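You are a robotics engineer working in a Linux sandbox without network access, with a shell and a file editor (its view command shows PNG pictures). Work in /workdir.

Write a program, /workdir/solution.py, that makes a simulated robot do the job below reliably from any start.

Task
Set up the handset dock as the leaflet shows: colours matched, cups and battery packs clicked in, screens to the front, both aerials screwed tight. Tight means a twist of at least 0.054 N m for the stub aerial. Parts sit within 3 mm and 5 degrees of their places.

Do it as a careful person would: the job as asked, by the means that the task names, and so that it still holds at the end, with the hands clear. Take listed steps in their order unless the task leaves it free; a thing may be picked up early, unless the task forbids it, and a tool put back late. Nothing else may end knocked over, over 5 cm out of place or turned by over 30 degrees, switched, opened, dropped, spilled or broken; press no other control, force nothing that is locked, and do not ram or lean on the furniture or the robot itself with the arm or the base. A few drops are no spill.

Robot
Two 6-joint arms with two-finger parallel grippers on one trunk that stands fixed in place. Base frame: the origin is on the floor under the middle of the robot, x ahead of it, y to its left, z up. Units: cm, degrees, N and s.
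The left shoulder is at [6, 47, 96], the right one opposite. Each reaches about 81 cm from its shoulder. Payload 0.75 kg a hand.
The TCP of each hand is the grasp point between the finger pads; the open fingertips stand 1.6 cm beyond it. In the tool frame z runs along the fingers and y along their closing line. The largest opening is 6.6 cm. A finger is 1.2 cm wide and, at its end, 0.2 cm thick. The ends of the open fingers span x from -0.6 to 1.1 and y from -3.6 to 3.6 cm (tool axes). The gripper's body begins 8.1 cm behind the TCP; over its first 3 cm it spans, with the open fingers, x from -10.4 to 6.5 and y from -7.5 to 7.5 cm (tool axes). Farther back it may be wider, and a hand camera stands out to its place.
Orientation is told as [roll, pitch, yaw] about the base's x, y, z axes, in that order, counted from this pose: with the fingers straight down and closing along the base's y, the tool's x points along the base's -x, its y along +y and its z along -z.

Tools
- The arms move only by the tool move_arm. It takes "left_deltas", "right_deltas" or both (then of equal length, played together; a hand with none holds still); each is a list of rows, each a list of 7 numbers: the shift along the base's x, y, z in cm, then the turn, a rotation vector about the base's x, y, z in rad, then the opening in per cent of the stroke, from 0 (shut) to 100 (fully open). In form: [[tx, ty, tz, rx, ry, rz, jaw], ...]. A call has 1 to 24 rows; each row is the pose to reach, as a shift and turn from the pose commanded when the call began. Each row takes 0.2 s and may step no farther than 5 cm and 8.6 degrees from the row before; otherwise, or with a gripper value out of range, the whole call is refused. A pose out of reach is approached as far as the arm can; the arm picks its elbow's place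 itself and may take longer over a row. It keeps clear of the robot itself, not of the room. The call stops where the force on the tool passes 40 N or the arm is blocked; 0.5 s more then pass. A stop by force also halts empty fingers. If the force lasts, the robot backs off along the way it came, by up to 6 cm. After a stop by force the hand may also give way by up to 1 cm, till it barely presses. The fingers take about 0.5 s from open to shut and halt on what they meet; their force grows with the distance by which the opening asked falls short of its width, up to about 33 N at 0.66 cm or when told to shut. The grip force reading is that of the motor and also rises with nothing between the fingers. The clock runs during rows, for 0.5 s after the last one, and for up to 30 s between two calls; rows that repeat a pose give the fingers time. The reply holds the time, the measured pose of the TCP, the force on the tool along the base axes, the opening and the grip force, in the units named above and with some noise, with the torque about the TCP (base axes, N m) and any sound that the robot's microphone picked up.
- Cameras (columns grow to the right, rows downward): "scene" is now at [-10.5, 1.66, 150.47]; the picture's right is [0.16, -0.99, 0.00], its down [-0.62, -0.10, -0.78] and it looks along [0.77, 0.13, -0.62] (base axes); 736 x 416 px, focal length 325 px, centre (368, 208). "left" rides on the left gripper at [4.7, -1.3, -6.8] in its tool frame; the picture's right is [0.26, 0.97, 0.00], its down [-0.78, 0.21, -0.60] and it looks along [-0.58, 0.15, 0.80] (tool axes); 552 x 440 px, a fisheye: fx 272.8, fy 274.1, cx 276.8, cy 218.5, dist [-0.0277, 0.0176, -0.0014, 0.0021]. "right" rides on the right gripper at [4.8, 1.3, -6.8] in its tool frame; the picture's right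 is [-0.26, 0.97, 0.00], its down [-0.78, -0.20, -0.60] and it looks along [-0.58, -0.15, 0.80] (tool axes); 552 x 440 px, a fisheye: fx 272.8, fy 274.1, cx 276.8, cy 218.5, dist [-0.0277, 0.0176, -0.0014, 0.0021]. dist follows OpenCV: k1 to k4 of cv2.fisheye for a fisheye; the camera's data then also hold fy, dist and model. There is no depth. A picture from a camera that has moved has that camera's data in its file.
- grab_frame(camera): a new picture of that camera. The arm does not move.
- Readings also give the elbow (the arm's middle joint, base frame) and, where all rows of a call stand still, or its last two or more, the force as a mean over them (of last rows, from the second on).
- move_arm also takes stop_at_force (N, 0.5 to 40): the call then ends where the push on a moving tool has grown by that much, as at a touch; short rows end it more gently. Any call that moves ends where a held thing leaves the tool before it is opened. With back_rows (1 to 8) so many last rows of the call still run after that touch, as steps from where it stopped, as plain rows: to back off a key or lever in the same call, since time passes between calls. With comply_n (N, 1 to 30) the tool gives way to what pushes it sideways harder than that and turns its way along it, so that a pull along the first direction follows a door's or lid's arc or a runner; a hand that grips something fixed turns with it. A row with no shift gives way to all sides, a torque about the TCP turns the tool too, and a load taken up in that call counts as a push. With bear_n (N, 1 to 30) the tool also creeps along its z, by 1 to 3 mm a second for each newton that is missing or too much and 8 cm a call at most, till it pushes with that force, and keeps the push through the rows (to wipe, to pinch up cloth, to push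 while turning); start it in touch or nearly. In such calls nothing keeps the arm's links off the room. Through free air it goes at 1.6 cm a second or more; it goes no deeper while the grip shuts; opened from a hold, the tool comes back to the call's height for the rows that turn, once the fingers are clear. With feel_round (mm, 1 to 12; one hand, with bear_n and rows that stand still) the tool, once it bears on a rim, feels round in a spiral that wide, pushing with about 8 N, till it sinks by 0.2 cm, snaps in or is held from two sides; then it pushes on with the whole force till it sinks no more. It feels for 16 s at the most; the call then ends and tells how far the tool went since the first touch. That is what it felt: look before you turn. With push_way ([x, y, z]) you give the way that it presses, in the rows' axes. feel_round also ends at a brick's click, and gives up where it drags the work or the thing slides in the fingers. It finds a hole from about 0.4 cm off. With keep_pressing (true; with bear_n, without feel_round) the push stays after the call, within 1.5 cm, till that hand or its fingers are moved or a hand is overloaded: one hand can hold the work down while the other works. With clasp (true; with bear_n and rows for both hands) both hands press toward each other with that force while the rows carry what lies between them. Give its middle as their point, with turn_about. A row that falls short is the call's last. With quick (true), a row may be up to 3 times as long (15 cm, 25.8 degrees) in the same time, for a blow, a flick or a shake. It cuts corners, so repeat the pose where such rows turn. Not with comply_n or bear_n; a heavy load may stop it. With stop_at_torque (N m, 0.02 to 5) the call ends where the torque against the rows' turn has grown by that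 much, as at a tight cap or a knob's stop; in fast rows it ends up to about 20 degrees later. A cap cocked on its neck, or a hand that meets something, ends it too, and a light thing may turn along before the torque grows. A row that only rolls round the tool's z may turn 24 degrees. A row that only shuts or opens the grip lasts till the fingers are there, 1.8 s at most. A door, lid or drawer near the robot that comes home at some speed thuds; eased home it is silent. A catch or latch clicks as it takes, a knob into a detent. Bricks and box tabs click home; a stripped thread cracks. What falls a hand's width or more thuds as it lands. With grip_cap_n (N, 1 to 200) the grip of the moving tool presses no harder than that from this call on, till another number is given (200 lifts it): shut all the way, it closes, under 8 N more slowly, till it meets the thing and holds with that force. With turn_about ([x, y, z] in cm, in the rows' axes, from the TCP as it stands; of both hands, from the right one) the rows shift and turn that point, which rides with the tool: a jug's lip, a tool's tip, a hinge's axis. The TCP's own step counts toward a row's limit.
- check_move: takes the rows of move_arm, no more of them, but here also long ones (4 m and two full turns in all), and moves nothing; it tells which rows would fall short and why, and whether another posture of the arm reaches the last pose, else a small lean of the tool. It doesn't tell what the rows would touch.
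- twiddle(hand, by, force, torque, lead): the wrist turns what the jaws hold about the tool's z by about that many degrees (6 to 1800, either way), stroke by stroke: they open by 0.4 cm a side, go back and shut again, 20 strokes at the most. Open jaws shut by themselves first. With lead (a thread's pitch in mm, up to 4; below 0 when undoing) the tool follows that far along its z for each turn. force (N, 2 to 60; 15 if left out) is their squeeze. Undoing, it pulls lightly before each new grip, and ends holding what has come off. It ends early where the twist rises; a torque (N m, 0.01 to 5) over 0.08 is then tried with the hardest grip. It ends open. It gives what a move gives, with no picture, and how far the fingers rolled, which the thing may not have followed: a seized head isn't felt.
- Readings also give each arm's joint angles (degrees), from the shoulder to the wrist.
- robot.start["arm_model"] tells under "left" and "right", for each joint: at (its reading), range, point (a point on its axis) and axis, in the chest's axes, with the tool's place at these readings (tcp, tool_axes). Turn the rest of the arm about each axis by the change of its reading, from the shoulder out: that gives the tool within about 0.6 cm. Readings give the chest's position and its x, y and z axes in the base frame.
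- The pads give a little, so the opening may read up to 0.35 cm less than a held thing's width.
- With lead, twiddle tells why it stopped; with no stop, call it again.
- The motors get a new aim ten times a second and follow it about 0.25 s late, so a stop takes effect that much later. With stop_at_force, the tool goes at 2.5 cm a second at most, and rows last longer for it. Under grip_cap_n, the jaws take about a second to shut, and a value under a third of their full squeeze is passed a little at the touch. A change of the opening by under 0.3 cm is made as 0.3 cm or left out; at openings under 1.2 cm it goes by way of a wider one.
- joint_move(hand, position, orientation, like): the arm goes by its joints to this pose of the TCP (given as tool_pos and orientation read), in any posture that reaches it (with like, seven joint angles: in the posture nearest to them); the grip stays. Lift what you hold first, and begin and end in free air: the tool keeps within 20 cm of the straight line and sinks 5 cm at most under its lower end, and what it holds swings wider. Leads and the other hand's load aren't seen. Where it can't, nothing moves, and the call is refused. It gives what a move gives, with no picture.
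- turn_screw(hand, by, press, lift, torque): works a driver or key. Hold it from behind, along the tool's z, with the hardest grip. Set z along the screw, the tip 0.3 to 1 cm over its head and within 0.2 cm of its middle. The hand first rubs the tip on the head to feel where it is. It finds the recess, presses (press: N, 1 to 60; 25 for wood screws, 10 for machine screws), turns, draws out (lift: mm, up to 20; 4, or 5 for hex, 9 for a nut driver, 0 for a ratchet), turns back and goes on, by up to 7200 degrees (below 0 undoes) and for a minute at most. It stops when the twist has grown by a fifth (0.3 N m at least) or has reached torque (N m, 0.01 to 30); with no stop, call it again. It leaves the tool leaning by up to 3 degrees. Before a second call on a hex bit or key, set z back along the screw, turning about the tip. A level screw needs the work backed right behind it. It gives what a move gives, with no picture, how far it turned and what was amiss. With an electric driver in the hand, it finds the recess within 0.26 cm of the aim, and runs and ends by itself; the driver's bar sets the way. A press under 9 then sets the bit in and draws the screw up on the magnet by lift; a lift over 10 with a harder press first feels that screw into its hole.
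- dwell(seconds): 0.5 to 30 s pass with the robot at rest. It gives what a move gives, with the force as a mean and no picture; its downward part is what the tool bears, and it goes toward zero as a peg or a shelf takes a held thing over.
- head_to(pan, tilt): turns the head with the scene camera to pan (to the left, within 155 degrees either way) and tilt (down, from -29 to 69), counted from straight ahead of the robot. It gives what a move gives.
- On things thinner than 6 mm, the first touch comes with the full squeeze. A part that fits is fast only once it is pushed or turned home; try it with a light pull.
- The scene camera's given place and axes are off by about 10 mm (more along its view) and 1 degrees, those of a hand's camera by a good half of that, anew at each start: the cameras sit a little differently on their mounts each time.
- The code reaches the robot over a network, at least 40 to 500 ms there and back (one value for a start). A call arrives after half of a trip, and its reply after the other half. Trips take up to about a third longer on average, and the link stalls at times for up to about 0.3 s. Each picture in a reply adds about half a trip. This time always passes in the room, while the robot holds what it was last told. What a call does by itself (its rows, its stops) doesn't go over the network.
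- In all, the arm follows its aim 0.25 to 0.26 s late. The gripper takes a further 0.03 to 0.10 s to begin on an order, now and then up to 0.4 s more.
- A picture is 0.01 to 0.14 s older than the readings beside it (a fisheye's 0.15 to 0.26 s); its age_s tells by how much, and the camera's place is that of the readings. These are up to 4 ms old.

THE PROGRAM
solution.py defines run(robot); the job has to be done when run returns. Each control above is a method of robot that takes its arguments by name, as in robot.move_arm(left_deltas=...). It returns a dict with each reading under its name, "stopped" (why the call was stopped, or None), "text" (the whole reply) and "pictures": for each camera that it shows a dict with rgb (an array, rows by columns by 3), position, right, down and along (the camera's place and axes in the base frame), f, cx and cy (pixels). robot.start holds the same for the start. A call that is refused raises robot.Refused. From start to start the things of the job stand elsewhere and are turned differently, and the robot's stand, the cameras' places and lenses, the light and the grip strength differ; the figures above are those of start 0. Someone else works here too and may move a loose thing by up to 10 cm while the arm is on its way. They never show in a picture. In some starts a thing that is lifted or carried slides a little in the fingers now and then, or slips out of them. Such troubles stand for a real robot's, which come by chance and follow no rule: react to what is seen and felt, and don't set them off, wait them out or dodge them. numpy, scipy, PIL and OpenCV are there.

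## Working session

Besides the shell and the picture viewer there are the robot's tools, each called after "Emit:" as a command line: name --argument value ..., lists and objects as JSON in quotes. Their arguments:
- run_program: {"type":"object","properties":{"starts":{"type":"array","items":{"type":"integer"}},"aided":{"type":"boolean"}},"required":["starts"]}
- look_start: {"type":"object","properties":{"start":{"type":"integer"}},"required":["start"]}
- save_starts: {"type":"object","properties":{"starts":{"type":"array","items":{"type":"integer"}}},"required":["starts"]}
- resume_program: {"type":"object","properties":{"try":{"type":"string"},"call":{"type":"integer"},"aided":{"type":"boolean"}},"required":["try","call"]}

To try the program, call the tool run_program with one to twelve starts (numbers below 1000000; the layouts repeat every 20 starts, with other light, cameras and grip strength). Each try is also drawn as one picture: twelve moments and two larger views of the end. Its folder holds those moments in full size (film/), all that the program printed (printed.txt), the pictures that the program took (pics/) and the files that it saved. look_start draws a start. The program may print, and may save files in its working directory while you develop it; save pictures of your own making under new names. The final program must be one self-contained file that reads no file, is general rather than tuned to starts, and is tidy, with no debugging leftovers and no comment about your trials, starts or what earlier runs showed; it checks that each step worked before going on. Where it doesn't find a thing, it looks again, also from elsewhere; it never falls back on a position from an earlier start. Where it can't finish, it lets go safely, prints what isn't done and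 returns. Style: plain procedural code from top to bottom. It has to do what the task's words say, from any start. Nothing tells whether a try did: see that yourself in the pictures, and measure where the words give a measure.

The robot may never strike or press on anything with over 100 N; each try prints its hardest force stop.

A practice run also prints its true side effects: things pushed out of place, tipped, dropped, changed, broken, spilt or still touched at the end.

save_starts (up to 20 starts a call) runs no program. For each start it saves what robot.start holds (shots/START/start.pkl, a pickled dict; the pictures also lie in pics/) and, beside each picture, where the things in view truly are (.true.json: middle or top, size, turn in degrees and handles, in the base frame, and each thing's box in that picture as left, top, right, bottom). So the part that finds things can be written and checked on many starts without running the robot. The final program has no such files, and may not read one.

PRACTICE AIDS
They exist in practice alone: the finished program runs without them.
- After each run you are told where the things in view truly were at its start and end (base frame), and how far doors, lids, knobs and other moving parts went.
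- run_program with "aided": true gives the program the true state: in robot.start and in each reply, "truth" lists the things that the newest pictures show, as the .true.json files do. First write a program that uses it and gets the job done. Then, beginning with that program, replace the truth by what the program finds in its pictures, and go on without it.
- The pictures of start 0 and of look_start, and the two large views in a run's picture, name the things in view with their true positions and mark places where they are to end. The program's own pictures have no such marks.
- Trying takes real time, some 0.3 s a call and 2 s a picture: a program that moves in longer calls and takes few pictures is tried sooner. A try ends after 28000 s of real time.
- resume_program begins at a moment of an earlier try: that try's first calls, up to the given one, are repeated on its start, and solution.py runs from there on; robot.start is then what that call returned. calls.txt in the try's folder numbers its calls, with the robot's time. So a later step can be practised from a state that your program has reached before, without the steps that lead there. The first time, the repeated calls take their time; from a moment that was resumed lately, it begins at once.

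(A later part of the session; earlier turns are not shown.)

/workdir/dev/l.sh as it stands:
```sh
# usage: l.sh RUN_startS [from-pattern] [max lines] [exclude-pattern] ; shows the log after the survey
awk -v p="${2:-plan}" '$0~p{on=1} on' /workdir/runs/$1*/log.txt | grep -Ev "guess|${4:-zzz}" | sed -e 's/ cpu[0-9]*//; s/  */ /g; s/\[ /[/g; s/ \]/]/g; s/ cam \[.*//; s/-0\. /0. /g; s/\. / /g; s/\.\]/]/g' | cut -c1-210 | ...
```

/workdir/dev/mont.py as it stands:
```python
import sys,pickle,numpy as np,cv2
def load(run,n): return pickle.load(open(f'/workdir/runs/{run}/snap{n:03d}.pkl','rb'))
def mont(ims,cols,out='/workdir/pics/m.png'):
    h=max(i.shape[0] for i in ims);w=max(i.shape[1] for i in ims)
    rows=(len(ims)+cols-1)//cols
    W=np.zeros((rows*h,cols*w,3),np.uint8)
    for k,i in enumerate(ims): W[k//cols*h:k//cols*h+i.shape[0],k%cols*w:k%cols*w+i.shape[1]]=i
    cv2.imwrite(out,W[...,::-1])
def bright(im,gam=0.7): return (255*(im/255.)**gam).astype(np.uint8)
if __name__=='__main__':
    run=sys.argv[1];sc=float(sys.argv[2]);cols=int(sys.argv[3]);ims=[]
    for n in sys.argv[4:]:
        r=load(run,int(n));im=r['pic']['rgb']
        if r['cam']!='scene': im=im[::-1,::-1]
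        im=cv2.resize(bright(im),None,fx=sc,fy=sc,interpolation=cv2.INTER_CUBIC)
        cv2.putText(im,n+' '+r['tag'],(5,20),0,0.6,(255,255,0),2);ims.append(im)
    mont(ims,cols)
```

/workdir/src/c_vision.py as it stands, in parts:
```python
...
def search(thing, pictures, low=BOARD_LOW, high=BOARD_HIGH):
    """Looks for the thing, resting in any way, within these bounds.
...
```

```bash
cd /workdir; grep -E "stroke" runs/024_start31/log.txt | awk 'NR%6==0' | cut -c1-150 | head -50; grep -E "TRUTH.*aerial" runs/024_start31/log.txt | awk 'NR%10==0' | cut -c1-170
```

```text
[890 1576s cpu16] stroke 5.0 -30.48 205.24 0 [0.02, 0.03, 0.06] 1.09 [ 0.36 -0.1   0.  ]
[924 1640s cpu19] stroke 4.7 -30.55 417.14 0 [-0.03, 0.01, 0.06] 1.05 [ 0.43 -0.17 -0.  ]
[956 1702s cpu22] stroke 4.99 -30.15 628.65 0 [-0.03, 0.05, 0.08] 1.09 [ 0.37 -0.24 -0.  ]
[991 1768s cpu25] stroke 4.88 -29.7 839.05 0 [0.0, 0.04, 0.03] 1.09 [ 0.35 -0.32 -0.  ]
[1023 1830s cpu29] stroke 5.1 -30.08 1048.93 0 [0.07, 0.02, 0.08] 1.09 [ 0.36 -0.39 -0.  ]
[1058 1896s cpu32] stroke 5.11 -30.2 1258.46 0 [0.07, 0.04, 0.09] 1.09 [ 0.24 -0.4  -0.  ]
[1092 1960s cpu35] stroke 5.01 -30.25 1468.2 0 [0.06, -0.04, 0.1] 1.09 [ 0.29 -0.49 -0.  ]
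[1124 2022s cpu39] stroke 4.78 -29.64 1677.59 0 [0.06, 0.06, 0.01] 1.05 [ 0.17 -0.55  0.  ]
[1159 2088s cpu41] stroke 5.1 -29.5 1885.73 0 [-0.04, 0.02, 0.01] 1.05 [-0.02 -0.59 -0.  ]
[1193 2151s cpu44] stroke 4.93 -29.46 2092.7 0 [-0.05, -0.05, 0.04] 1.05 [ 0.02 -0.6  -0.  ]
[1224 2214s cpu47] stroke 4.97 -30.0 2302.73 0 [0.08, 0.05, 0.15] 1.05 [ 0.28 -0.6  -0.  ]
[1258 2279s cpu50] stroke 4.93 -29.86 2512.21 0 [-0.03, 0.02, 0.05] 1.05 [ 0.22 -0.6  -0.  ]
[1307 2382s cpu54] stroke 5.04 -35.34 233.61 0 [-0.09, -0.1, 0.07] 1.05 [ 0.33 -0.13  0.  ]
[1341 2446s cpu57] stroke 5.14 -35.52 476.49 0 [0.05, 0.0, 0.03] 1.05 [ 0.56 -0.18  0.  ]
[1376 2510s cpu60] stroke 4.9 -35.22 718.48 0 [-0.03, 0.0, 0.02] 1.05 [ 0.44 -0.28  0.  ]
[1409 2574s cpu63] stroke 5.03 -35.37 960.7 0 [0.0, 0.03, 0.01] 1.05 [ 0.41 -0.29  0.  ]
[1442 2640s cpu66] stroke 5.03 -35.39 1202.79 0 [0.0, -0.03, 0.03] 1.05 [ 0.42 -0.3   0.  ]
[1476 2706s cpu70] stroke 4.92 -35.39 1444.63 0 [0.04, -0.03, 0.1] 1.05 [ 0.43 -0.36  0.  ]
[1511 2771s cpu73] stroke 4.98 -34.99 1684.44 0 [-0.03, -0.03, 0.11] 1.05 [ 0.27 -0.41  0.  ]
[1547 2838s cpu77] stroke 5.07 -35.02 1923.39 0 [-0.04, -0.04, 0.08] 1.05 [ 0.2  -0.41  0.  ]
[1578 2900s cpu80] stroke 4.86 -35.68 2165.03 0 [0.04, -0.05, 0.06] 1.05 [ 0.33 -0.51  0.  ]
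[1611 2965s cpu84] stroke 5.02 -35.17 2405.92 0 [-0.01, -0.04, 0.09] 1.05 [ 0.23 -0.55 -0.  ]
[1660 3069s cpu88] stroke 4.89 -34.75 114.11 0 [-0.11, -0.03, 0.02] 1.09 [ 0.12 -0.09 -0.  ]
[1695 3136s cpu91] stroke 4.94 -35.88 355.63 0 [0.08, 0.01, 0.04] 1.05 [ 0.5  -0.18 -0.  ]
[1727 3200s cpu95] stroke 4.83 -35.54 597.73 0 [0.07, -0.04, 0.01] 1.05 [ 0.5  -0.27 -0.  ]
[1761 3265s cpu98] stroke 5.07 -35.14 839.44 0 [-0.03, -0.03, 0.04] 1.05 [ 0.35 -0.31 -0.  ]
[1792 3327s cpu101] stroke 5.04 -35.5 1082.21 0 [0.08, -0.02, 0.06] 1.05 [ 0.44 -0.4  -0.  ]
[1826 3394s cpu104] stroke 4.98 -35.05 1323.01 0 [0.01, 0.01, 0.08] 1.05 [ 0.33 -0.44 -0.  ]
[1860 3460s cpu107] stroke 5.35 -34.88 1563.79 0 [0.01, -0.02, 0.02] 1.05 [ 0.29 -0.45 -0.  ]
[1894 3524s cpu111] stroke 5.07 -34.94 1803.59 0 [-0.03, 0.02, 0.04] 1.05 [ 0.26 -0.52 -0.  ]
[1925 3587s cpu114] stroke 5.28 -35.27 2044.14 0 [0.03, -0.02, 0.06] 1.05 [ 0.14 -0.53 -0.  ]
[1959 3652s cpu117] stroke 5.01 -35.28 2284.76 0 [0.01, -0.01, 0.05] 1.05 [ 0.17 -0.59 -0.  ]
[1992 3717s cpu120] stroke 5.0 -35.39 2526.2 0 [0.1, 0.01, 0.06] 1.05 [ 0.27 -0.6  -0.  ]
[2039 3817s cpu125] stroke 4.99 -40.52 265.0 0 [-0.04, 0.0, 0.08] 1.05 [ 0.4  -0.15 -0.  ]
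[2071 3882s cpu128] stroke 5.03 -40.23 537.14 0 [-0.08, -0.01, 0.03] 1.09 [ 0.36 -0.2   0.  ]
[2105 3950s cpu131] stroke 4.87 -40.29 809.24 0 [-0.05, 0.0, 0.07] 1.05 [ 0.42 -0.25  0.  ]
[2140 4020s cpu134] stroke 4.64 -40.4 1080.51 0 [-0.02, 0.03, 0.08] 1.05 [ 0.44 -0.27  0.  ]
[2173 4086s cpu137] stroke 5.08 -40.36 1352.42 0 [0.04, -0.02, 0.06] 1.05 [ 0.37 -0.32  0.  ]
[2206 4153s cpu140] stroke 5.07 -40.09 1623.99 0 [-0.07, 0.05, 0.08] 1.05 [ 0.27 -0.32  0.  ]
[2239 4221s cpu143] stroke 4.88 -40.31 1895.66 0 [-0.03, 0.03, 0.09] 1.05 [ 0.32 -0.42  0.  ]
[2269 4286s cpu146] stroke 5.1 -40.59 2167.56 0 [0.06, -0.03, 0.11] 1.05 [ 0.32 -0.47  0.  ]
[2300 4349s cpu149] stroke 5.02 -39.8 2437.67 0 [-0.06, -0.02, 0.05] 1.05 [ 0.28 -0.55  0.  ]
[869 1535s cpu14]       TRUTH  aerial 2 [ 4.3 14.8  8.2] mine-true [-0.02  0.06  0.1 ] yaw -39.0 tilt 0
[926 1642s cpu19]       TRUTH  aerial 2 [ 4.  15.   8.1] mine-true [ 0.04 -0.01  0.1 ] yaw 59.0 tilt 0
[981 1749s cpu25]       TRUTH  aerial 2 [ 4.  15.1  8.1] mine-true [0.07 0.02 0.06] yaw 180.0 tilt 0
[1036 1854s cpu30]       TRUTH  aerial 2 [ 4.1 15.2  8. ] mine-true [-0.01  0.03  0.06] yaw -50.0 tilt 0
[1094 1963s cpu36]       TRUTH  aerial 2 [ 4.2 15.3  7.9] mine-true [-0.03  0.    0.11] yaw 58.0 tilt 0
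[1150 2069s cpu41]       TRUTH  aerial 2 [ 4.3 15.4  7.9] mine-true [ 0.04 -0.    0.02] yaw 189.0 tilt 0
[1205 2173s cpu46]       TRUTH  aerial 2 [ 4.2 15.5  7.8] mine-true [-0.01  0.03  0.09] yaw 30.0 tilt 0
[1260 2282s cpu51]       TRUTH  aerial 2 [ 4.1 15.6  7.8] mine-true [0.07 0.   0.1 ] yaw 25.0 tilt 0
[1327 2418s cpu56]       TRUTH  aerial 2 [ 3.7 15.7  7.8] mine-true [0.08 0.02 0.09] yaw 26.0 tilt 0
[1384 2524s cpu61]       TRUTH  aerial 2 [ 3.7 15.8  7.8] mine-true [ 0.08 -0.    0.1 ] yaw 26.0 tilt 0
[1439 2632s cpu66]       TRUTH  aerial 2 [ 3.8 15.8  7.8] mine-true [-0.02  0.06  0.1 ] yaw 26.0 tilt 0
[1496 2741s cpu72]       TRUTH  aerial 2 [ 3.8 15.9  7.8] mine-true [0.08 0.03 0.1 ] yaw 26.0 tilt 0
[1554 2850s cpu78]       TRUTH  aerial 2 [ 3.8 15.9  7.8] mine-true [0.09 0.07 0.1 ] yaw 26.0 tilt 0
[1607 2956s cpu84]       TRUTH  aerial 2 [ 3.9 16.   7.8] mine-true [0.06 0.1  0.11] yaw 26.0 tilt 0
[1674 3093s cpu90]       TRUTH  aerial 2 [ 3.5 16.2  7.8] mine-true [0.06 0.   0.11] yaw 27.0 tilt 0
[1729 3203s cpu95]       TRUTH  aerial 2 [ 3.4 16.3  7.8] mine-true [0.01 0.02 0.11] yaw 27.0 tilt 0
[1783 3307s cpu100]       TRUTH  aerial 2 [ 3.4 16.4  7.8] mine-true [0.09 0.05 0.11] yaw 27.0 tilt 0
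[1840 3419s cpu106]       TRUTH  aerial 2 [ 3.6 16.4  7.8] mine-true [0.09 0.07 0.09] yaw 27.0 tilt 0
[1896 3527s cpu111]       TRUTH  aerial 2 [ 3.6 16.5  7.8] mine-true [0.09 0.04 0.12] yaw 27.0 tilt 0
[1950 3633s cpu117]       TRUTH  aerial 2 [ 3.8 16.6  7.8] mine-true [0.04 0.02 0.1 ] yaw 27.0 tilt 0
[2013 3765s cpu123]       TRUTH  aerial 2 [ 3.7 16.6  7.8] mine-true [-0.03  0.07  0.1 ] yaw 27.0 tilt 0
[2068 3874s cpu128]       TRUTH  aerial 2 [ 3.3 16.8  7.8] mine-true [0.02 0.02 0.08] yaw 28.0 tilt 0
[2124 3987s cpu133]       TRUTH  aerial 2 [ 3.3 16.9  7.8] mine-true [ 0.06 -0.01  0.08] yaw 28.0 tilt 0
[2180 4099s cpu138]       TRUTH  aerial 2 [ 3.3 16.9  7.8] mine-true [-0.02  0.05  0.1 ] yaw 28.0 tilt 0
[2235 4212s cpu143]       TRUTH  aerial 2 [ 3.3 17.   7.8] mine-true [0.07 0.04 0.09] yaw 28.0 tilt 0
[2287 4320s cpu148]       TRUTH  aerial 2 [ 3.4 17.1  7.8] mine-true [0.03 0.04 0.08] yaw 28.0 tilt 0
```

```bash
cd /workdir; grep -E "TRUTH.*aerial|stroke|free" runs/024_start31/log.txt | awk -F'[][ ]' '$2>1170 && $2<1262' | cut -c1-130 | sed 's/cpu[0-9]*//; s/  */ /g' | paste - - - | cut -c1-290; for r in runs/01[6-9]* runs/02[0-2]*; do echo $r $(grep -c stroke $r/log.txt); done
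```

```text
[1171 2109s ] TRUTH aerial 2 [ 4.4 15.4 7.8] mine-true [-0.02 0.07 0.1 ] yaw 67.0 tilt 0	[1171 2109s ] free [-0.05 0.03 0.12] [ 0.9 0.1 -0. ] F [-6. 2. 1.] gap 2.38	[1175 2117s ] stroke 5.01 -29.65 1989.62 0 [-0.04, 0.01, 0.03] 1.09 [ 0.03 -0.6 -0. ]
[1177 2120s ] TRUTH aerial 2 [ 4.3 15.4 7.8] mine-true [0.08 0.11 0.08] yaw 49.0 tilt 0	[1177 2120s ] free [-0.03 0.07 0.1 ] [ 1.2 0.1 -0. ] F [-5. 2. 1.] gap 2.38	[1181 2129s ] stroke 5.02 -29.49 2024.13 0 [-0.09, -0.01, 0.09] 1.05 [ 0.03 -0.6 0. ]
[1183 2131s ] TRUTH aerial 2 [ 4.3 15.4 7.8] mine-true [0.09 0.06 0.12] yaw 37.0 tilt 0	[1183 2131s ] free [-0.04 0.06 0.13] [ 1. 0.2 -0. ] F [-7. 2. 1.] gap 2.38	[1187 2140s ] stroke 4.79 -29.39 2058.31 0 [-0.08, 0.01, 0.03] 1.05 [ 0.03 -0.6 -0. ]
[1189 2142s ] TRUTH aerial 2 [ 4.4 15.4 7.8] mine-true [-0.01 0.07 0.13] yaw 35.0 tilt 0	[1189 2142s ] free [-0.04 0.07 0.13] [ 1.2 0.2 -0. ] F [-7. 2. 1.] gap 2.38	[1193 2151s ] stroke 4.93 -29.46 2092.7 0 [-0.05, -0.05, 0.04] 1.05 [ 0.02 -0.6 -0. ]
[1195 2153s ] TRUTH aerial 2 [ 4.4 15.4 7.8] mine-true [-0.01 0.08 0.12] yaw 31.0 tilt 0	[1195 2153s ] free [-0.05 0.08 0.12] [ 1.4 0.2 -0. ] F [-7. 2. 1.] gap 2.38	[1198 2161s ] stroke 5.11 -29.7 2127.51 0 [-0.06, -0.01, 0.07] 1.05 [ 0.02 -0.6 -0. ]
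[1200 2163s ] TRUTH aerial 2 [ 4.2 15.5 7.8] mine-true [0.06 0.02 0.13] yaw 30.0 tilt 0	[1200 2163s ] free [-0.04 0.1 0.13] [ 1.5 0.2 -0. ] F [-4. 1. 1.] gap 2.46	[1203 2170s ] stroke 5.02 -30.07 2162.6 0 [0.08, -0.05, 0.08] 1.05 [ 0.15 -0.6 -0. ]
[1205 2173s ] TRUTH aerial 2 [ 4.2 15.5 7.8] mine-true [-0.01 0.03 0.09] yaw 30.0 tilt 0	[1205 2173s ] free [-0.05 0.07 0.1 ] [ 1.4 0.2 -0. ] F [-6. 1. 1.] gap 2.38	[1208 2181s ] stroke 5.03 -29.96 2197.6 0 [0.09, 0.02, 0.04] 1.05 [ 0.22 -0.6 -0. ]
[1210 2184s ] TRUTH aerial 2 [ 4.1 15.5 7.8] mine-true [0.06 0.05 0.1 ] yaw 29.0 tilt 0	[1210 2184s ] free [-0.05 0.09 0.12] [ 1.5 0.2 -0. ] F [-6. 2. 1.] gap 2.46	[1213 2191s ] stroke 5.18 -29.88 2232.66 0 [-0.04, 0.0, 0.04] 1.05 [ 0.24 -0.6 -0. ]
[1215 2194s ] TRUTH aerial 2 [ 4.2 15.5 7.8] mine-true [0. 0.05 0.13] yaw 29.0 tilt 0	[1215 2194s ] free [-0.04 0.1 0.14] [ 1.5 0.2 -0. ] F [-5. 2. 1.] gap 2.38	[1218 2201s ] stroke 5.13 -29.96 2267.75 0 [0.04, 0.03, 0.09] 1.05 [ 0.21 -0.6 -0. ]
[1220 2204s ] TRUTH aerial 2 [ 4.1 15.5 7.8] mine-true [0.02 0.06 0.1 ] yaw 27.0 tilt 0	[1220 2204s ] free [-0.05 0.09 0.11] [ 1.5 0.2 -0. ] F [-5. 2. 1.] gap 2.46	[1224 2214s ] stroke 4.97 -30.0 2302.73 0 [0.08, 0.05, 0.15] 1.05 [ 0.28 -0.6 -0. ]
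[1226 2216s ] TRUTH aerial 2 [ 4.2 15.5 7.8] mine-true [-0.01 0.07 0.09] yaw 27.0 tilt 0	[1226 2216s ] free [-0.05 0.08 0.12] [ 1.5 0.2 -0. ] F [-5. 2. 0.] gap 2.46	[1229 2224s ] stroke 5.1 -29.91 2337.73 0 [-0.01, 0.04, 0.06] 1.05 [ 0.21 -0.6 0. ]
[1231 2226s ] TRUTH aerial 2 [ 4.1 15.5 7.8] mine-true [0.07 0.09 0.13] yaw 27.0 tilt 0	[1231 2226s ] free [-0.03 0.12 0.14] [ 1.5 0.2 -0. ] F [-6. 2. 1.] gap 2.34	[1235 2235s ] stroke 4.97 -29.74 2372.45 0 [-0.04, -0.01, 0.07] 1.05 [ 0.25 -0.6 -0. ]
[1237 2237s ] TRUTH aerial 2 [ 4.2 15.5 7.8] mine-true [0.02 0.08 0.09] yaw 25.0 tilt 0	[1237 2237s ] free [-0.05 0.07 0.11] [ 1.4 0.1 -0. ] F [-6. 2. 1.] gap 2.38	[1241 2245s ] stroke 5.1 -29.78 2407.33 0 [-0.02, 0.0, 0.03] 1.09 [ 0.18 -0.6 -0. ]
[1243 2248s ] TRUTH aerial 2 [ 4.2 15.5 7.8] mine-true [-0.01 0.1 0.11] yaw 25.0 tilt 0	[1243 2248s ] free [-0.04 0.09 0.12] [ 1.4 0.1 -0. ] F [-5. 2. 1.] gap 2.38	[1246 2255s ] stroke 5.35 -29.86 2442.53 0 [-0.03, 0.0, 0.07] 1.05 [ 0.22 -0.6 -0. ]
[1248 2258s ] TRUTH aerial 2 [ 4.2 15.6 7.8] mine-true [0.03 0.01 0.12] yaw 25.0 tilt 0	[1248 2258s ] free [-0.04 0.1 0.13] [ 1.5 0.2 -0. ] F [-6. 2. 1.] gap 2.46	[1252 2268s ] stroke 4.99 -29.9 2477.41 0 [0.03, 0.02, 0.14] 1.05 [ 0.18 -0.6 -0. ]
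[1254 2270s ] TRUTH aerial 2 [ 4.1 15.6 7.8] mine-true [0.08 0.01 0.12] yaw 25.0 tilt 0	[1254 2270s ] free [-0.04 0.09 0.12] [ 1.5 0.1 -0. ] F [-5. 2. 1.] gap 2.34	[1258 2279s ] stroke 4.93 -29.86 2512.21 0 [-0.03, 0.02, 0.05] 1.05 [ 0.22 -0.6 -0. ]
[1260 2282s ] TRUTH aerial 2 [ 4.1 15.6 7.8] mine-true [0.07 0. 0.1 ] yaw 25.0 tilt 0	[1260 2282s ] free [-0.05 0.09 0.12] [ 1.6 0.2 -0. ] F [-5. 1. 1.] gap 2.34	
runs/016_start0 0
runs/016_start10 0
runs/017_start0 0
runs/017_start10 0
runs/018_start0 28
runs/019_start0
runs/020_start0 0
runs/021_start2 44
runs/022_start20 0
runs/022_start21 19
runs/022_start22 44
runs/022_start25 45
runs/022_start31 0
runs/022_start33 67
```

```bash
cd /workdir; for r in 022_start33 022_start22 022_start25 021_start2; do echo == $r; grep -E "plan aerial|arc|TRUTH.*aerial|stroke|DONE.*aerial|torque" runs/$r/log.txt | python3 -c "
import sys,re
out=[]
for l in sys.stdin:
    if 'plan aerial' in l: out.append('\n'+re.sub(r'.*(plan aerial \d \w+).*dir.*(\[.*\]) (\[.*\])',r'\1 \2 \3',l.strip())+'\n')
    elif 'stroke' in l:
        w=l.split('stroke')[1].replace('[','').replace(']','').replace(',','').split()
        out.append('(%d s%s m%s)'%(float(w[0])-float(w[1]),w[3],w[6]))
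    elif 'TRUTH' in l: out.append('y'+re.search(r'yaw (\S+)',l).group(1).replace('.0',''))
    elif 'DONE' in l: out.append('DONE')
print(' '.join(out))
"; done
```

```text
== 022_start33

plan aerial 2 right [ 0. -0. -1.] [ 55.  32.  90.  -5.  57. 128.]
 y0 y0 y2 
plan aerial 2 left [ 0.07 -0.5  -0.87] [-30.  38.  78. -35.  47.  69.]
 y2 y2 y-35 y-35 y-34 y-34 y-34 y-34 y-34 y-34 y-34 (49 s0 m0.11) y-83 y-83 y-83 y-83 y-83 (70 s0 m0.08) y208 y208 y208 y208 y208 (70 s0 m0.08) y140 y140 y140 y140 y140 (70 s0 m0.1) y72 y72 y72 y72 y72 (70 s0 m0.16) y3 y3 y3 y3 y3 (70 s0 m0.1) y-67 y-67 y-67 y-67 y-67 (70 s0 m0.12) y224 y224 y224 y224 y224 (70 s0 m0.12) y153 y153 y153 y153 y153 (70 s0 m0.11) y83 y83 y83 y83 y83 (70 s0 m0.12) y14 y14 y14 y14 y14 (70 s0 m0.1) y-56 y-56 y-56 y-56 y-56 (69 s0 m0.17) y236 y236 y236 y236 y236 (70 s0 m0.2) y168 y168 y168 y168 y168 (70 s0 m0.28) y144 y144 y144 y144 y144 (76 s0 m0.12) y201 y201 y201 y201 y201 (76 s0 m0.12) y220 y220 y220 y220 y220 
plan aerial 1 right [ 0. -0. -1.] [ 50.  25. 103.  -5.  51. 123.]
 y0 y0 y4 
plan aerial 1 left [ 0.14 -0.69 -0.71] [-28.  34.  94. -65.  36.  95.]
 y4 y4 y15 y15 y15 y15 y16 y16 y16 y16 y16 y16 y16 (49 s0 m0.1) y-34 y-34 y-34 y-34 y-34 (64 s0 m0.09) y262 y262 y262 y262 y262 (64 s0 m0.07) y197 y197 y197 y197 y197 (65 s0 m0.1) y132 y132 y132 y132 y132 (64 s0 m0.06) y67 y67 y67 y67 y67 (64 s0 m0.04) y226 y226 y226 y226 y226 (64 s0 m0.11) y226 y226 y226 y226 y226 
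plan aerial 1 left [ 0.3  -0.92 -0.26] [ -24.   40.  108. -124.   53.  151.]
 y124 y124 y221 y221 y221 y221 y221 y221 y221 y220 y221 y221 y221 y221 y221 y221 y221 y221 y221 y221 y221 y221 y221 y221 y221 y221 y221 y221 y221 y221 y221 y201 
plan aerial 1 left [ 0.14 -0.69 -0.71] [-28.  34.  94. -65.  36.  95.]
 y202 y202 y214 y214 y214 y214 y214 (54 s0 m0.08) y159 y159 y159 y159 y159 (70 s0 m-0.02) y89 y89 y89 y89 y89 (70 s0 m0.1) y18 y18 y18 y18 y18 (70 s0 m0.01) y-51 y-51 y-51 y-51 y-51 (70 s0 m0.09) y239 y239 y239 y239 y239 (69 s0 m0.02) y171 y171 y171 y171 y171 (70 s0 m-0.04) y102 y102 y102 y102 y102 (69 s0 m0.04) y32 y32 y32 y32 y32 (69 s0 m-0.05) y-37 y-37 y-37 y-37 y-37 (69 s0 m-0.06) y253 y253 y253 y253 y253 (69 s0 m0.08) y184 y184 y184 y184 y184 (70 s0 m-0.03) y114 y114 y114 y114 y114 (69 s0 m0.0) y44 y44 y44 y44 y44 (70 s0 m-0.01) y-26 y-26 y-26 y-26 y-26 (69 s0 m-0.01) y264 y264 y264 y264 y264 (69 s0 m-0.01) y194 y194 y194 y194 y194 (70 s0 m0.05) y125 y125 y125 y125 y125 (69 s0 m0.08) y56 y56 y56 y56 y56 (70 s0 m0.07) y-13 y-13 y-13 y-13 y-13 (69 s0 m0.01) y-86 y-86 y-86 y-86 y-86 (69 s0 m0.05) y205 y205 y205 y205 y205 (70 s0 m-0.05) y135 y135 y135 y135 y135 (69 s0 m0.0) y64 y64 y64 y64 y64 (69 s0 m-0.06) y-7 y-7 y-7 y-7 y-7 (70 s0 m0.02) y-76 y-76 y-76 y-76 y-76 (70 s0 m-0.03) y215 y215 y215 y215 y215 (70 s0 m-0.04) y145 y145 y145 y145 y145 (69 s0 m0.02) y75 y75 y75 y75 y75 (70 s0 m-0.01) y3 y3 y3 y3 y3 (70 s0 m-0.03) y-69 y-69 y-69 y-69 y-69 (70 s0 m-0.05) y220 y220 y220 y220 y220 (70 s0 m-0.01) y150 y150 y150 y150 y150 (70 s0 m0.07) y80 y80 y80 y80 y80 (70 s0 m0.08) y8 y8 y8 y8 y8 (70 s0 m-0.03) y-61 y-61 y-61 y-61 y-61 (70 s0 m-0.02) y227 y227 y227 y227 y227 (69 s0 m-0.04) y157 y157 y157 y157 y157 (70 s0 m0.01) y86 y86 y86 y86 y86 (69 s0 m0.04) y16 y16 y16 y16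 y16 (69 s0 m-0.02) y-54 y-54 y-54 y-54 y-54 (69 s0 m0.07) y238 y238 y238 y238 y238 (69 s0 m-0.04) y168 y168 y168 y168 y168 (70 s0 m-0.07) y100 y100 y100 y100 y100 (69 s0 m0.11) y31 y31 y31 y31 y31
== 022_start22

plan aerial 2 right [ 0. -0. -1.] [ 60.  33.  87.   4.  59. 135.]
 y0 y0 y-1 
plan aerial 2 left [-0.11 -0.23 -0.97] [-32.  36.  77. -15.  67.  91.]
 y-1 y-1 y-39 y-39 y-39 y-39 y-39 y-39 y-40 (79 s0 m0.15) y241 (99 s0 m0.13) y142 (99 s0 m0.14) y43 (99 s0 m0.13) y-56 (99 s0 m0.15) y205 (99 s0 m0.13) y106 (99 s0 m0.17) y7 (99 s0 m0.13) y268 (99 s0 m0.17) y170 (99 s0 m0.11) y70 (99 s0 m0.11) y-28 y-28 y-28 y-28 y-28 (99 s0 m0.11) y233 (99 s0 m0.12) y133 (99 s0 m0.11) y36 (64 s1 m-0.18) y-30 y-30 y-30 y-30 y-30 (21 s2 m-0.22) y-33 (75 s3 m-0.19) y-39 y-39 y-39 y-39 y-39 DONE 
plan aerial 1 right [-0.26  0.05 -0.97] [  34.   48.   55.   14.   88. -138.]
 y0 y0 y79 y79 y79 y79 y79 y79 y79 y79 y79 y79 y79 y79 y79 y79 y79 y79 y79 y79 y79 y79 y79 y79 y79 y79 y79 y79 y79 y79 y79 y79 y79 y79 y79 y79 y79 y88 y88 y88 y88 y88 y88 y88 y88 y88 y88 y88 y88 y88 y88 y88 y87 y87 y87 y87 y87 y87 y87 y87 y87 y87 y86 y86 y86 y86 y86 y85 y85 y85 y85 y85 y85 y85 y85 y85 y85 y84 y84 y84 y84 y84 y84 y83 y83 y86 y92 y92 y92 y92 y92 y28 y28 y28 y28 y28 
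plan aerial 1 right [-0.26  0.02 -0.97] [  35.   48.   54.   13.   88. -142.]
 y113 y113 y113 y113 y113 
plan aerial 1 right [-0.42  0.76 -0.5 ] [  18.   48.   74.   63.   81. -125.]
 y113 y113 y232 y232 y232 y232 y232 y232 y231 (64 s0 m0.0) y167 (79 s0 m-0.01) y88 (79 s0 m0.03) y10 (79 s0 m0.01) y-69 (79 s0 m0.0) y212 (79 s0 m0.03) y134 (79 s0 m0.02) y55 (79 s0 m0.09) y-24 (79 s0 m0.04) y258 (79 s0 m0.11) y179 (79 s0 m0.11) y100 (79 s0 m0.09) y22 (79 s0 m0.09) y-57 (79 s0 m0.04) y224 (79 s0 m0.1) y145 (79 s0 m0.12) y66 (79 s0 m0.04) y52 (79 s0 m0.04) y16 y16 y16 y16 y16 
plan aerial 1 right [-0.26  0.03 -0.96] [  35.   46.   56.   13.   89. -142.]
 y16 y16 y16 y16 y16 y16 y16 y16 y16 y16 y37 y37 y37 y37 y37 
plan aerial 1 right [-0.26  0.03 -0.96] [  35.   46.   56.   13.   89. -142.]
 y34 y34 y34 y34 y34 
plan aerial 1 right [-0.26  0.03 -0.96] [  35.   46.   56.   13.   89. -142.]
 y34 y34 y34 y34 y34 
plan aerial 1 right [-0.26  0.03 -0.96] [  35.   46.   56.   13.   89. -142.]
 y34 y34 y34 y34 y34 
plan aerial 1 right [-0.26  0.03 -0.96] [  35.   46.   56.   13.   89. -142.]
 y34 y34 y34 y34 y34 y34 y34 y34 y34 y34 
plan aerial 1 right [-0.26  0.03 -0.96] [  35.   46.   56.   13.   89. -142.]
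 y34 y34 y34 y34 y34 
plan aerial 1 right [-0.48  0.52 -0.7 ] [  23.   48.   65.   46.   86. -121.]
 y34 y34 y75 y75 y75 y75 y75 y75 y76 (70 s0 m0.2) y14 (23 s1 m-0.19) y10 (85 s0 m0.0) y-77 (38 s1 m-0.27) y246 (16 s2 m-0.22) y242 (85 s0 m0.23) y234 (15 s1 m-0.27) y234 (14 s2 m-0.32) y233 (11 s3 m-0.29) y233 DONE
== 022_start25

plan aerial 2 right [ 0. -0. -1.] [ 55.  39.  77.  -3.  68. 127.]
 y0 y0 y7 
plan aerial 2 left [-0.11 -0.24 -0.97] [-24.  40.  69. -17.  73.  94.]
 y6 y6 y-48 y-48 y-48 (74 s0 m0.11) y237 (94 s0 m0.1) y142 (94 s0 m0.14) y48 (94 s0 m0.11) y-46 (94 s0 m0.11) y220 (94 s0 m0.09) y126 (94 s0 m0.17) y32 (94 s0 m0.12) y-63 (94 s0 m0.09) y203 (94 s0 m0.07) y110 (94 s0 m0.13) y15 (94 s0 m0.11) y-79 (94 s0 m0.12) y186 (94 s0 m0.09) y92 (94 s0 m0.11) y0 (37 s1 m-0.19) y-35 y-35 y-35 y-35 y-35 (22 s2 m-0.21) y-47 y-47 y-47 y-47 y-47 (15 s3 m-0.2) y-47 y-47 y-47 y-47 y-47 DONE 
plan aerial 1 right [-0.07  0.49 -0.87] [ 32.  51.  54.  27.  70. -78.]
 y0 y0 y-35 y-35 y-34 y-34 y-33 (59 s0 m0.02) y268 (74 s0 m0.07) y192 (75 s0 m0.04) y116 (75 s0 m0.02) y43 (74 s0 m0.04) y-33 (74 s0 m0.05) y252 (74 s0 m0.05) y175 (74 s0 m0.04) y98 (74 s0 m0.03) y22 (75 s0 m0.04) y-54 (75 s0 m0.0) y231 (74 s0 m0.01) y157 (74 s0 m-0.01) y82 (74 s0 m0.04) y4 (15 s1 m-0.09) y-57 (61 s0 m0.09) y204 (0 s0 m0.08) y205 y205 y205 y205 y205 
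plan aerial 1 right [-0.12  0.49 -0.86] [ 31.  51.  53.  28.  73. -85.]
 y205 y205 
plan aerial 1 right [-0.12  0.49 -0.86] [ 31.  51.  53.  28.  73. -85.]
 y205 y205 
plan aerial 1 right [-0.12  0.49 -0.86] [ 31.  51.  53.  28.  73. -85.]
 y208 y208 y208 y208 y208 y208 y210 y210 y210 y210 y210 
plan aerial 1 right [-0.12  0.49 -0.86] [ 31.  51.  53.  28.  73. -85.]
 y205 y205 
plan aerial 1 right [-0.12  0.49 -0.86] [ 31.  51.  53.  28.  73. -85.]
 y206 y206 
plan aerial 1 right [-0.12  0.49 -0.86] [ 31.  51.  53.  28.  73. -85.]
 y204 y204 y204 y204 y204 
plan aerial 1 right [-0.12  0.49 -0.86] [ 31.  51.  53.  28.  73. -85.]
 y204 y204 y204 y204 y204 y204 y204 y204 y204 y204 y207 y207 y207 y207 y207 y207 y206 (65 s0 m0.07) y140 (76 s0 m0.04) y61 (75 s0 m-0.02) y-17 (75 s0 m0.1) y-32 (75 s0 m0.14) y-32 (75 s0 m0.14) y-32 (75 s0 m0.05) y-32 (22 s1 m-0.21) y-32 (16 s2 m-0.22) y-32 (26 s3 m-0.22) y-33 DONE
== 021_start2Traceback (most recent call last):
  File "<string>", line 8, in <module>
    out.append('(%d s%s m%s)'%(float(w[0])-float(w[1]),w[3],w[6]))
                                           ~~~~~^^^^^^
ValueError: could not convert string to float: 'True'
```

```bash
cd /workdir; sed -n '1,19p' runs/024_start31/log.txt | cut -c1-220; grep -nE "pinch|PINCH|snap" runs/022_start{20,31,21,22,25,33}/log.txt | awk '/pinch|PINCH/{p=1} p' | cut -c1-200 | grep -vE "^runs/022_start(21|22|25|33).*snap" | head -60; grep -n "def click_pack" -A32 keep/src_ctx7/e_c_job.py | head -50
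```

```text
[658 1167s cpu1] RESUMED /workdir/runs/022_start31/steps.pkl 658 0.04
[658 1167s cpu1] pinch green handset right 5.72 entry -20.0 pinch 9.0 -3.0 roll 20.0 -0.6 1.2 [34. 46. 37.]
[662 1182s cpu2]     fit 1 [662] | dock 0.97 687 [ 0.03  0.02 -0.  ] [-0.   0.  -0.1] cam [-0.01 -0.01  0.01] [ 0.1 -0.1  0. ]
[662 1182s cpu2]       TRUTH  dock [0. 0. 2.] mine-true [ 0.   -0.01 -0.01] yaw 0.0 tilt 0
[671 1200s cpu2] PINCH 3.59 [ 0.45 -0.2   0.24  0.   -0.01 -0.  ]
[676 1207s cpu2] DONE the green handset's pack
[676 1207s cpu2] pinch blue handset left 0.2 entry 0.0 pinch 0.0 0.0 roll -60.0 0.0 0.0 [53. 56. 56.]
[681 1221s cpu2]     fit 2 [681] | dock 0.97 420 [-0.02  0.04  0.  ] [-0.  -0.   0.1] cam [ 0.01 -0.02 -0.01] [0. 0. 0.]
[681 1221s cpu2]       TRUTH  dock [0. 0. 2.] mine-true [-0.01  0.03 -0.01] yaw 0.0 tilt 0
[688 1236s cpu3]   !! move_arm None ['heard: snap']
[688 1236s cpu3] PINCH 3.43 [-0.11 -0.09  0.37 -0.    0.   -0.01]
[692 1243s cpu3] DONE the blue handset's pack
[692 1243s cpu3] pinch yellow handset right 0.07 entry 0.0 pinch 0.0 0.0 roll 40.0 0.0 0.0 [53. 60. 60.]
[696 1256s cpu3]     fit 3 [696] | dock 0.96 501 [-0.01 -0.02  0.  ] [-0.  0.  0.] cam [ 0.    0.01 -0.  ] [ 0.1 -0.  -0. ]
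[696 1256s cpu3]       TRUTH  dock [0. 0. 2.] mine-true [-0.02  0.01 -0.01] yaw 0.0 tilt 0
[704 1272s cpu4]   !! move_arm None ['heard: snap']
[704 1272s cpu4] PINCH 3.43 [-0.09  0.04 -0.08  0.    0.    0.01]
[708 1279s cpu4] DONE the yellow handset's pack
[708 1279s cpu4] plan green stylus right total 0.34 pick 0.02 place 0.1 to [-3.62 -3.99  5.7 ] [ 0. -0.  1.] grasp [-0.01  0.    4.98] dir [ 0.41 -0.22 -0.88] [ 0.48  0.13 -0.87] [ 46.  44.  73. -27.  37.  48.]
runs/022_start20/log.txt:609:[595 1157s cpu51] pinch green handset left 4.54 [ 0.22 -0.41 -0.88] [0.55 0.8  8.81] [ -38.   54.   41.  -13.   57. -129.]
runs/022_start20/log.txt:615:[607 1190s cpu51]   !! move_arm None ['heard: snap']
runs/022_start20/log.txt:616:[608 1191s cpu51] PINCH 3.88 [-0.58 -0.5   0.19  0.    0.01 -0.01]
runs/022_start20/log.txt:617:[611 1197s cpu52] pinch green handset left 6.04 [ 0.34 -0.32 -0.88] [0.55 0.8  8.01] [ -40.   53.   44.   -2.   52. -136.]
runs/022_start20/log.txt:619:[612 1198s cpu52] pinch green handset left 5.98 [ 0.34 -0.32 -0.88] [0.55 0.8  8.01] [ -40.   53.   45.   -2.   51. -136.]
runs/022_start31/log.txt:273:[124 269s cpu37]   !! move_arm None ['heard: snap']
runs/022_start31/log.txt:312:[186 369s cpu39]   !! move_arm None ['heard: snap']
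runs/022_start31/log.txt:357:[223 428s cpu41]   !! move_arm None ['heard: snap']
runs/022_start31/log.txt:733:[658 1167s cpu59] pinch green handset right 5.0 [ 0.26  0.41 -0.88] [ 0.55 -0.8   8.81] [ 38.  53.  45.   8.  55. 129.]
runs/022_start31/log.txt:738:[670 1197s cpu60] PINCH 3.86 [-0.07 -0.05  0.18 -0.    0.    0.  ]
runs/022_start31/log.txt:739:[673 1202s cpu60] pinch green handset right 5.36 [ 0.3   0.33 -0.9 ] [ 0.55 -0.8   8.01] [ 40.  54.  42.   1.  56. 134.]
runs/022_start31/log.txt:744:[683 1222s cpu60] PINCH 3.98 [-0.31 -0.06 -0.39 -0.    0.02  0.  ]
runs/022_start31/log.txt:745:[686 1227s cpu61] pinch green handset right 5.98 [ 0.34  0.32 -0.88] [0.55 0.   8.81] [ 42.  54.  42.  -2.  55. 136.]
runs/022_start31/log.txt:750:[695 1246s cpu61] PINCH 4.1 [-0.15 -0.09 -0.12 -0.    0.01 -0.  ]
runs/022_start31/log.txt:751:[698 1251s cpu61] pinch green handset right 6.02 [ 0.26  0.41 -0.88] [ 0.55 -0.8   8.81] [ 38.  53.  44.   8.  55. 129.]
runs/022_start31/log.txt:756:[707 1270s cpu62] PINCH 3.86 [-0.15 -0.12 -0.29 -0.01  0.01  0.  ]
runs/022_start31/log.txt:757:[710 1275s cpu62] pinch green handset right 6.06 [ 0.34  0.32 -0.88] [0.55 0.   8.01] [ 42.  54.  43.  -2.  54. 136.]
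runs/022_start31/log.txt:762:[720 1295s cpu63] PINCH 4.29 [-0.02  0.13  0.06  0.    0.    0.01]
runs/022_start21/log.txt:549:[451 804s cpu48] pinch green handset right 0.0 [ 0.    0.17 -0.98] [0.55 0.   7.21] [ 40.  43.  61.  10.  69. 129.]
runs/022_start21/log.txt:555:[461 827s cpu49] PINCH 3.42 [-0.19  0.    0.19 -0.    0.01  0.  ]
runs/022_start21/log.txt:557:[464 832s cpu49] pinch blue handset left 0.02 [ 0.   -0.5  -0.87] [0.55 0.   7.21] [-40.  45.  62. -27.  57.  66.]
runs/022_start21/log.txt:563:[474 859s cpu49] PINCH 3.42 [-0.11  0.06  0.04  0.    0.01 -0.  ]
runs/022_start21/log.txt:565:[477 864s cpu50] pinch yellow handset right 0.0 [ 0.  0. -1.] [0.55 0.   7.21] [ 34.  34.  76.   2.  69. 126.]
runs/022_start21/log.txt:571:[487 889s cpu50] PINCH 3.42 [-0.19  0.05  0.19  0.    0.01 -0.  ]
runs/022_start22/log.txt:588:[458 835s cpu49] pinch green handset left 0.06 [ 0.   -0.17 -0.98] [0.55 0.   7.21] [ -49.   46.   55.   -6.   72. -135.]
runs/022_start22/log.txt:594:[468 862s cpu50] PINCH 3.42 [-0.15 -0.11  0.04  0.    0.01 -0.01]
runs/022_start22/log.txt:596:[471 868s cpu50] pinch blue handset left 0.0 [ 0.  0. -1.] [0.55 0.   7.21] [-45.  36.  73.   1.  72.  48.]
runs/022_start22/log.txt:602:[481 892s cpu51] PINCH 3.42 [-0.2  -0.04  0.01 -0.    0.   -0.  ]
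runs/022_start22/log.txt:604:[484 898s cpu51] pinch yellow handset right 0.0 [ 0.  0. -1.] [0.55 0.   7.21] [ 46.  40.  67.   3.  73. 136.]
runs/022_start22/log.txt:610:[494 923s cpu51] PINCH 3.42 [-0.09 -0.01  0.29  0.    0.    0.  ]
runs/022_start25/log.txt:656:[498 891s cpu53] pinch green handset left 0.07 [ 0.   -0.17 -0.98] [0.55 0.   7.21] [ -41.   46.   55.   -9.   74. -130.]
runs/022_start25/log.txt:662:[510 921s cpu54] PINCH 3.41 [-0.16  0.02 -0.12 -0.    0.01  0.  ]
runs/022_start25/log.txt:664:[513 926s cpu54] pinch blue handset left 0.0 [ 0.  0. -1.] [0.55 0.   7.21] [-35.  38.  71.  -1.  74.  54.]
runs/022_start25/log.txt:670:[523 950s cpu54] PINCH 3.41 [-0.18  0.01  0.07  0.    0.01 -0.  ]
runs/022_start25/log.txt:672:[526 955s cpu55] pinch yellow handset right 0.02 [ 0.    0.5  -0.87] [0.55 0.   7.21] [ 39.  45.  63.  25.  60. 113.]
runs/022_start25/log.txt:678:[537 982s cpu55] PINCH 3.41 [-0.15 -0.06 -0.29 -0.    0.    0.  ]
runs/022_start33/log.txt:572:[477 732s cpu49] pinch green handset right 0.45 [ 0.04  0.26 -0.97] [0.55 0.   8.01] [ 46.  47.  54.   5.  66. 132.]
runs/022_start33/log.txt:578:[488 753s cpu50] PINCH 3.43 [-0.09 -0.07 -0.18 -0.    0.01 -0.  ]
runs/022_start33/log.txt:580:[491 758s cpu50] pinch blue handset left 0.0 [ 0.   -0.17 -0.98] [0.55 0.   7.21] [ -41.   44.   60.  -12.   68. -129.]
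runs/022_start33/log.txt:586:[502 782s cpu51] PINCH 3.43 [-0.05 -0.04  0.07  0.    0.    0.  ]
runs/022_start33/log.txt:588:[505 786s cpu51] pinch yellow handset right 0.0 [ 0.  0. -1.] [0.55 0.   7.21] [ 42.  41.  65.  -5.  73. 130.]
runs/022_start33/log.txt:594:[515 809s cpu51] PINCH 3.43 [-0.07  0.04  0.28  0.   -0.   -0.  ]
120:def click_pack(colour):
121-    """Pinches the standing handset from front and back till its pack clicks in."""
122-    handset = THINGS[colour + " handset"]
123-    if handset["on"] != "dock" and not persist(fit_handset, colour):
124-        return False
125-    pinch = plan_pinch(handset)
126-    if pinch is None:
127-        return False
128-    hand, pose, height = pinch
129-    park(other_hand(hand))
130-    if not travel(hand, joints_for(hand, lifted(where(handset) @ pose, height)), WIDEST):
131-        return False
132-    picture = look(hand)
133-    track(hand, picture, THINGS["dock"], DOCK_LEEWAY)
134-    track(hand, picture, handset, leeway([0.2, 0.15, 0.05], [1, 2, 2]))
135-    target, thickness = where(handset) @ pose, WIDEST
136-    if descend(hand, target, 0.25):
137-        settle(hand, target, 0.2, 4)
138-        grip(hand, 4.6)
139-        grip(hand, 0, grip_cap_n=10)
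140-        grip(hand, 0, grip_cap_n=200)
141-        thickness = opening(hand)
142-        dev_note("PINCH", thickness, between(target, tool(hand), PAD))  # DEV
143-        grip(hand, WIDEST)
144-    rise(hand, height)
145-    set_pose(handset, handset_seat(colour))
146-    if thickness > 3.65:
147-        handset["failed"].append(pose)
148-    elif thickness < 3:
149-        forget(riders(handset)[0])
150-        attach(handset, None)
151-    else:
152-        set_pose(riders(handset)[0], pack_seat(handset, 0))
```

```bash
cd /workdir; ls runs/024_start31/pics | head -8; ls runs/024_start31/film; cat dev/off.py | head -40
```

```text
1005_left.json
1005_left.png
1010_left.json
1010_left.png
1016_left.json
1016_left.png
1022_left.json
1022_left.png
00_1167s.png
01_1295s.png
02_1518s.png
03_1687s.png
04_1871s.png
05_2183s.png
06_2424s.png
07_2832s.png
08_3142s.png
09_3483s.png
10_4069s.png
11_4430s.png
"""offline access to a run: from off import *; use(run); pic(n)"""
import sys,os,json,pickle,glob,types
sys.path.insert(0,'/workdir');os.makedirs("/tmp/off%d"%os.getpid(),exist_ok=True);os.chdir("/tmp/off%d"%os.getpid())
import solution as S
from solution import *
from mont import mont
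R={}
def stream(p):
    f=open(p,'rb');out=[]
    while True:
        try: out.append(pickle.load(f))
        except EOFError: return out
def use(run):
    d=glob.glob(f'/workdir/runs/{run}*' if '_' in run else f'/workdir/runs/*_start{run}');d=sorted(d)[-1]
    R.clear();R.update(d=d,states=dict(stream(d+'/states.pkl')))
    files=sorted((int(os.path.basename(f).split('_')[0]),f) for f in glob.glob(d+'/pics/*.png'));files=[f for f in files if f[0]>0]
    ids=sorted(R['states']);R['files']=dict(zip(ids[::-1],files[::-1]));R['ids']=ids
    THINGS.clear();add_kit();open('log.txt','w')
    for f in('states.pkl','fits.pkl'): open(f,'w')
def setstate(s):
    ARM.update({h:dict(a) for h,a in s['ARM'].items()});LINK.update(s['link']);LINK['reading']=s['reading']
    for n,t in s['things'].items(): THINGS[n].update(t)
def state(n): setstate(R['states'][n])
def pic(n):
    state(n);f=R['files'][n][1];p=json.load(open(f[:-4]+'.json'));cam=f[:-4].split('_')[-1]
    p=p.get('camera',p) if isinstance(p.get('camera'),dict) else p
    p={k:(np.array(v) if isinstance(v,list) else v) for k,v in p.items()};p['rgb']=cv2.imread(f)[...,::-1]
    LINK['robot']=types.SimpleNamespace(grab_frame=lambda camera:{'pictures':{camera:p}})
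    DEV['calls']=n-1
    return grab(cam) if cam=='scene' else look(cam)
def show(p,things=None,cam=None,sc=2,mask=True,crop=None):
    im=(255*(p['rgb']/255.)**0.7).astype(np.uint8)
    if mask:
        e=cv2.morphologyEx(p['hidden'],cv2.MORPH_GRADIENT,np.ones((2,2)))>0;im[e]=(0,255,255)
    im=cv2.resize(im,None,fx=sc,fy=sc,interpolation=cv2.INTER_CUBIC);sc_=present_scene();allp=[]
    for t in things if things is not None else [t for t in placed() if t['kind']!='ground']:
        E=visible_edges(p,p['pose'] if cam is None else cam,sc_,t)
        if not len(E['points']): continue
        o,r,w=edge_response(p,E,3);met=(r*(np.abs(o)<.8)).max(1)>.4;allp.append(E['places'])
        for q,m,ww in zip(E['places'],met,w):
```

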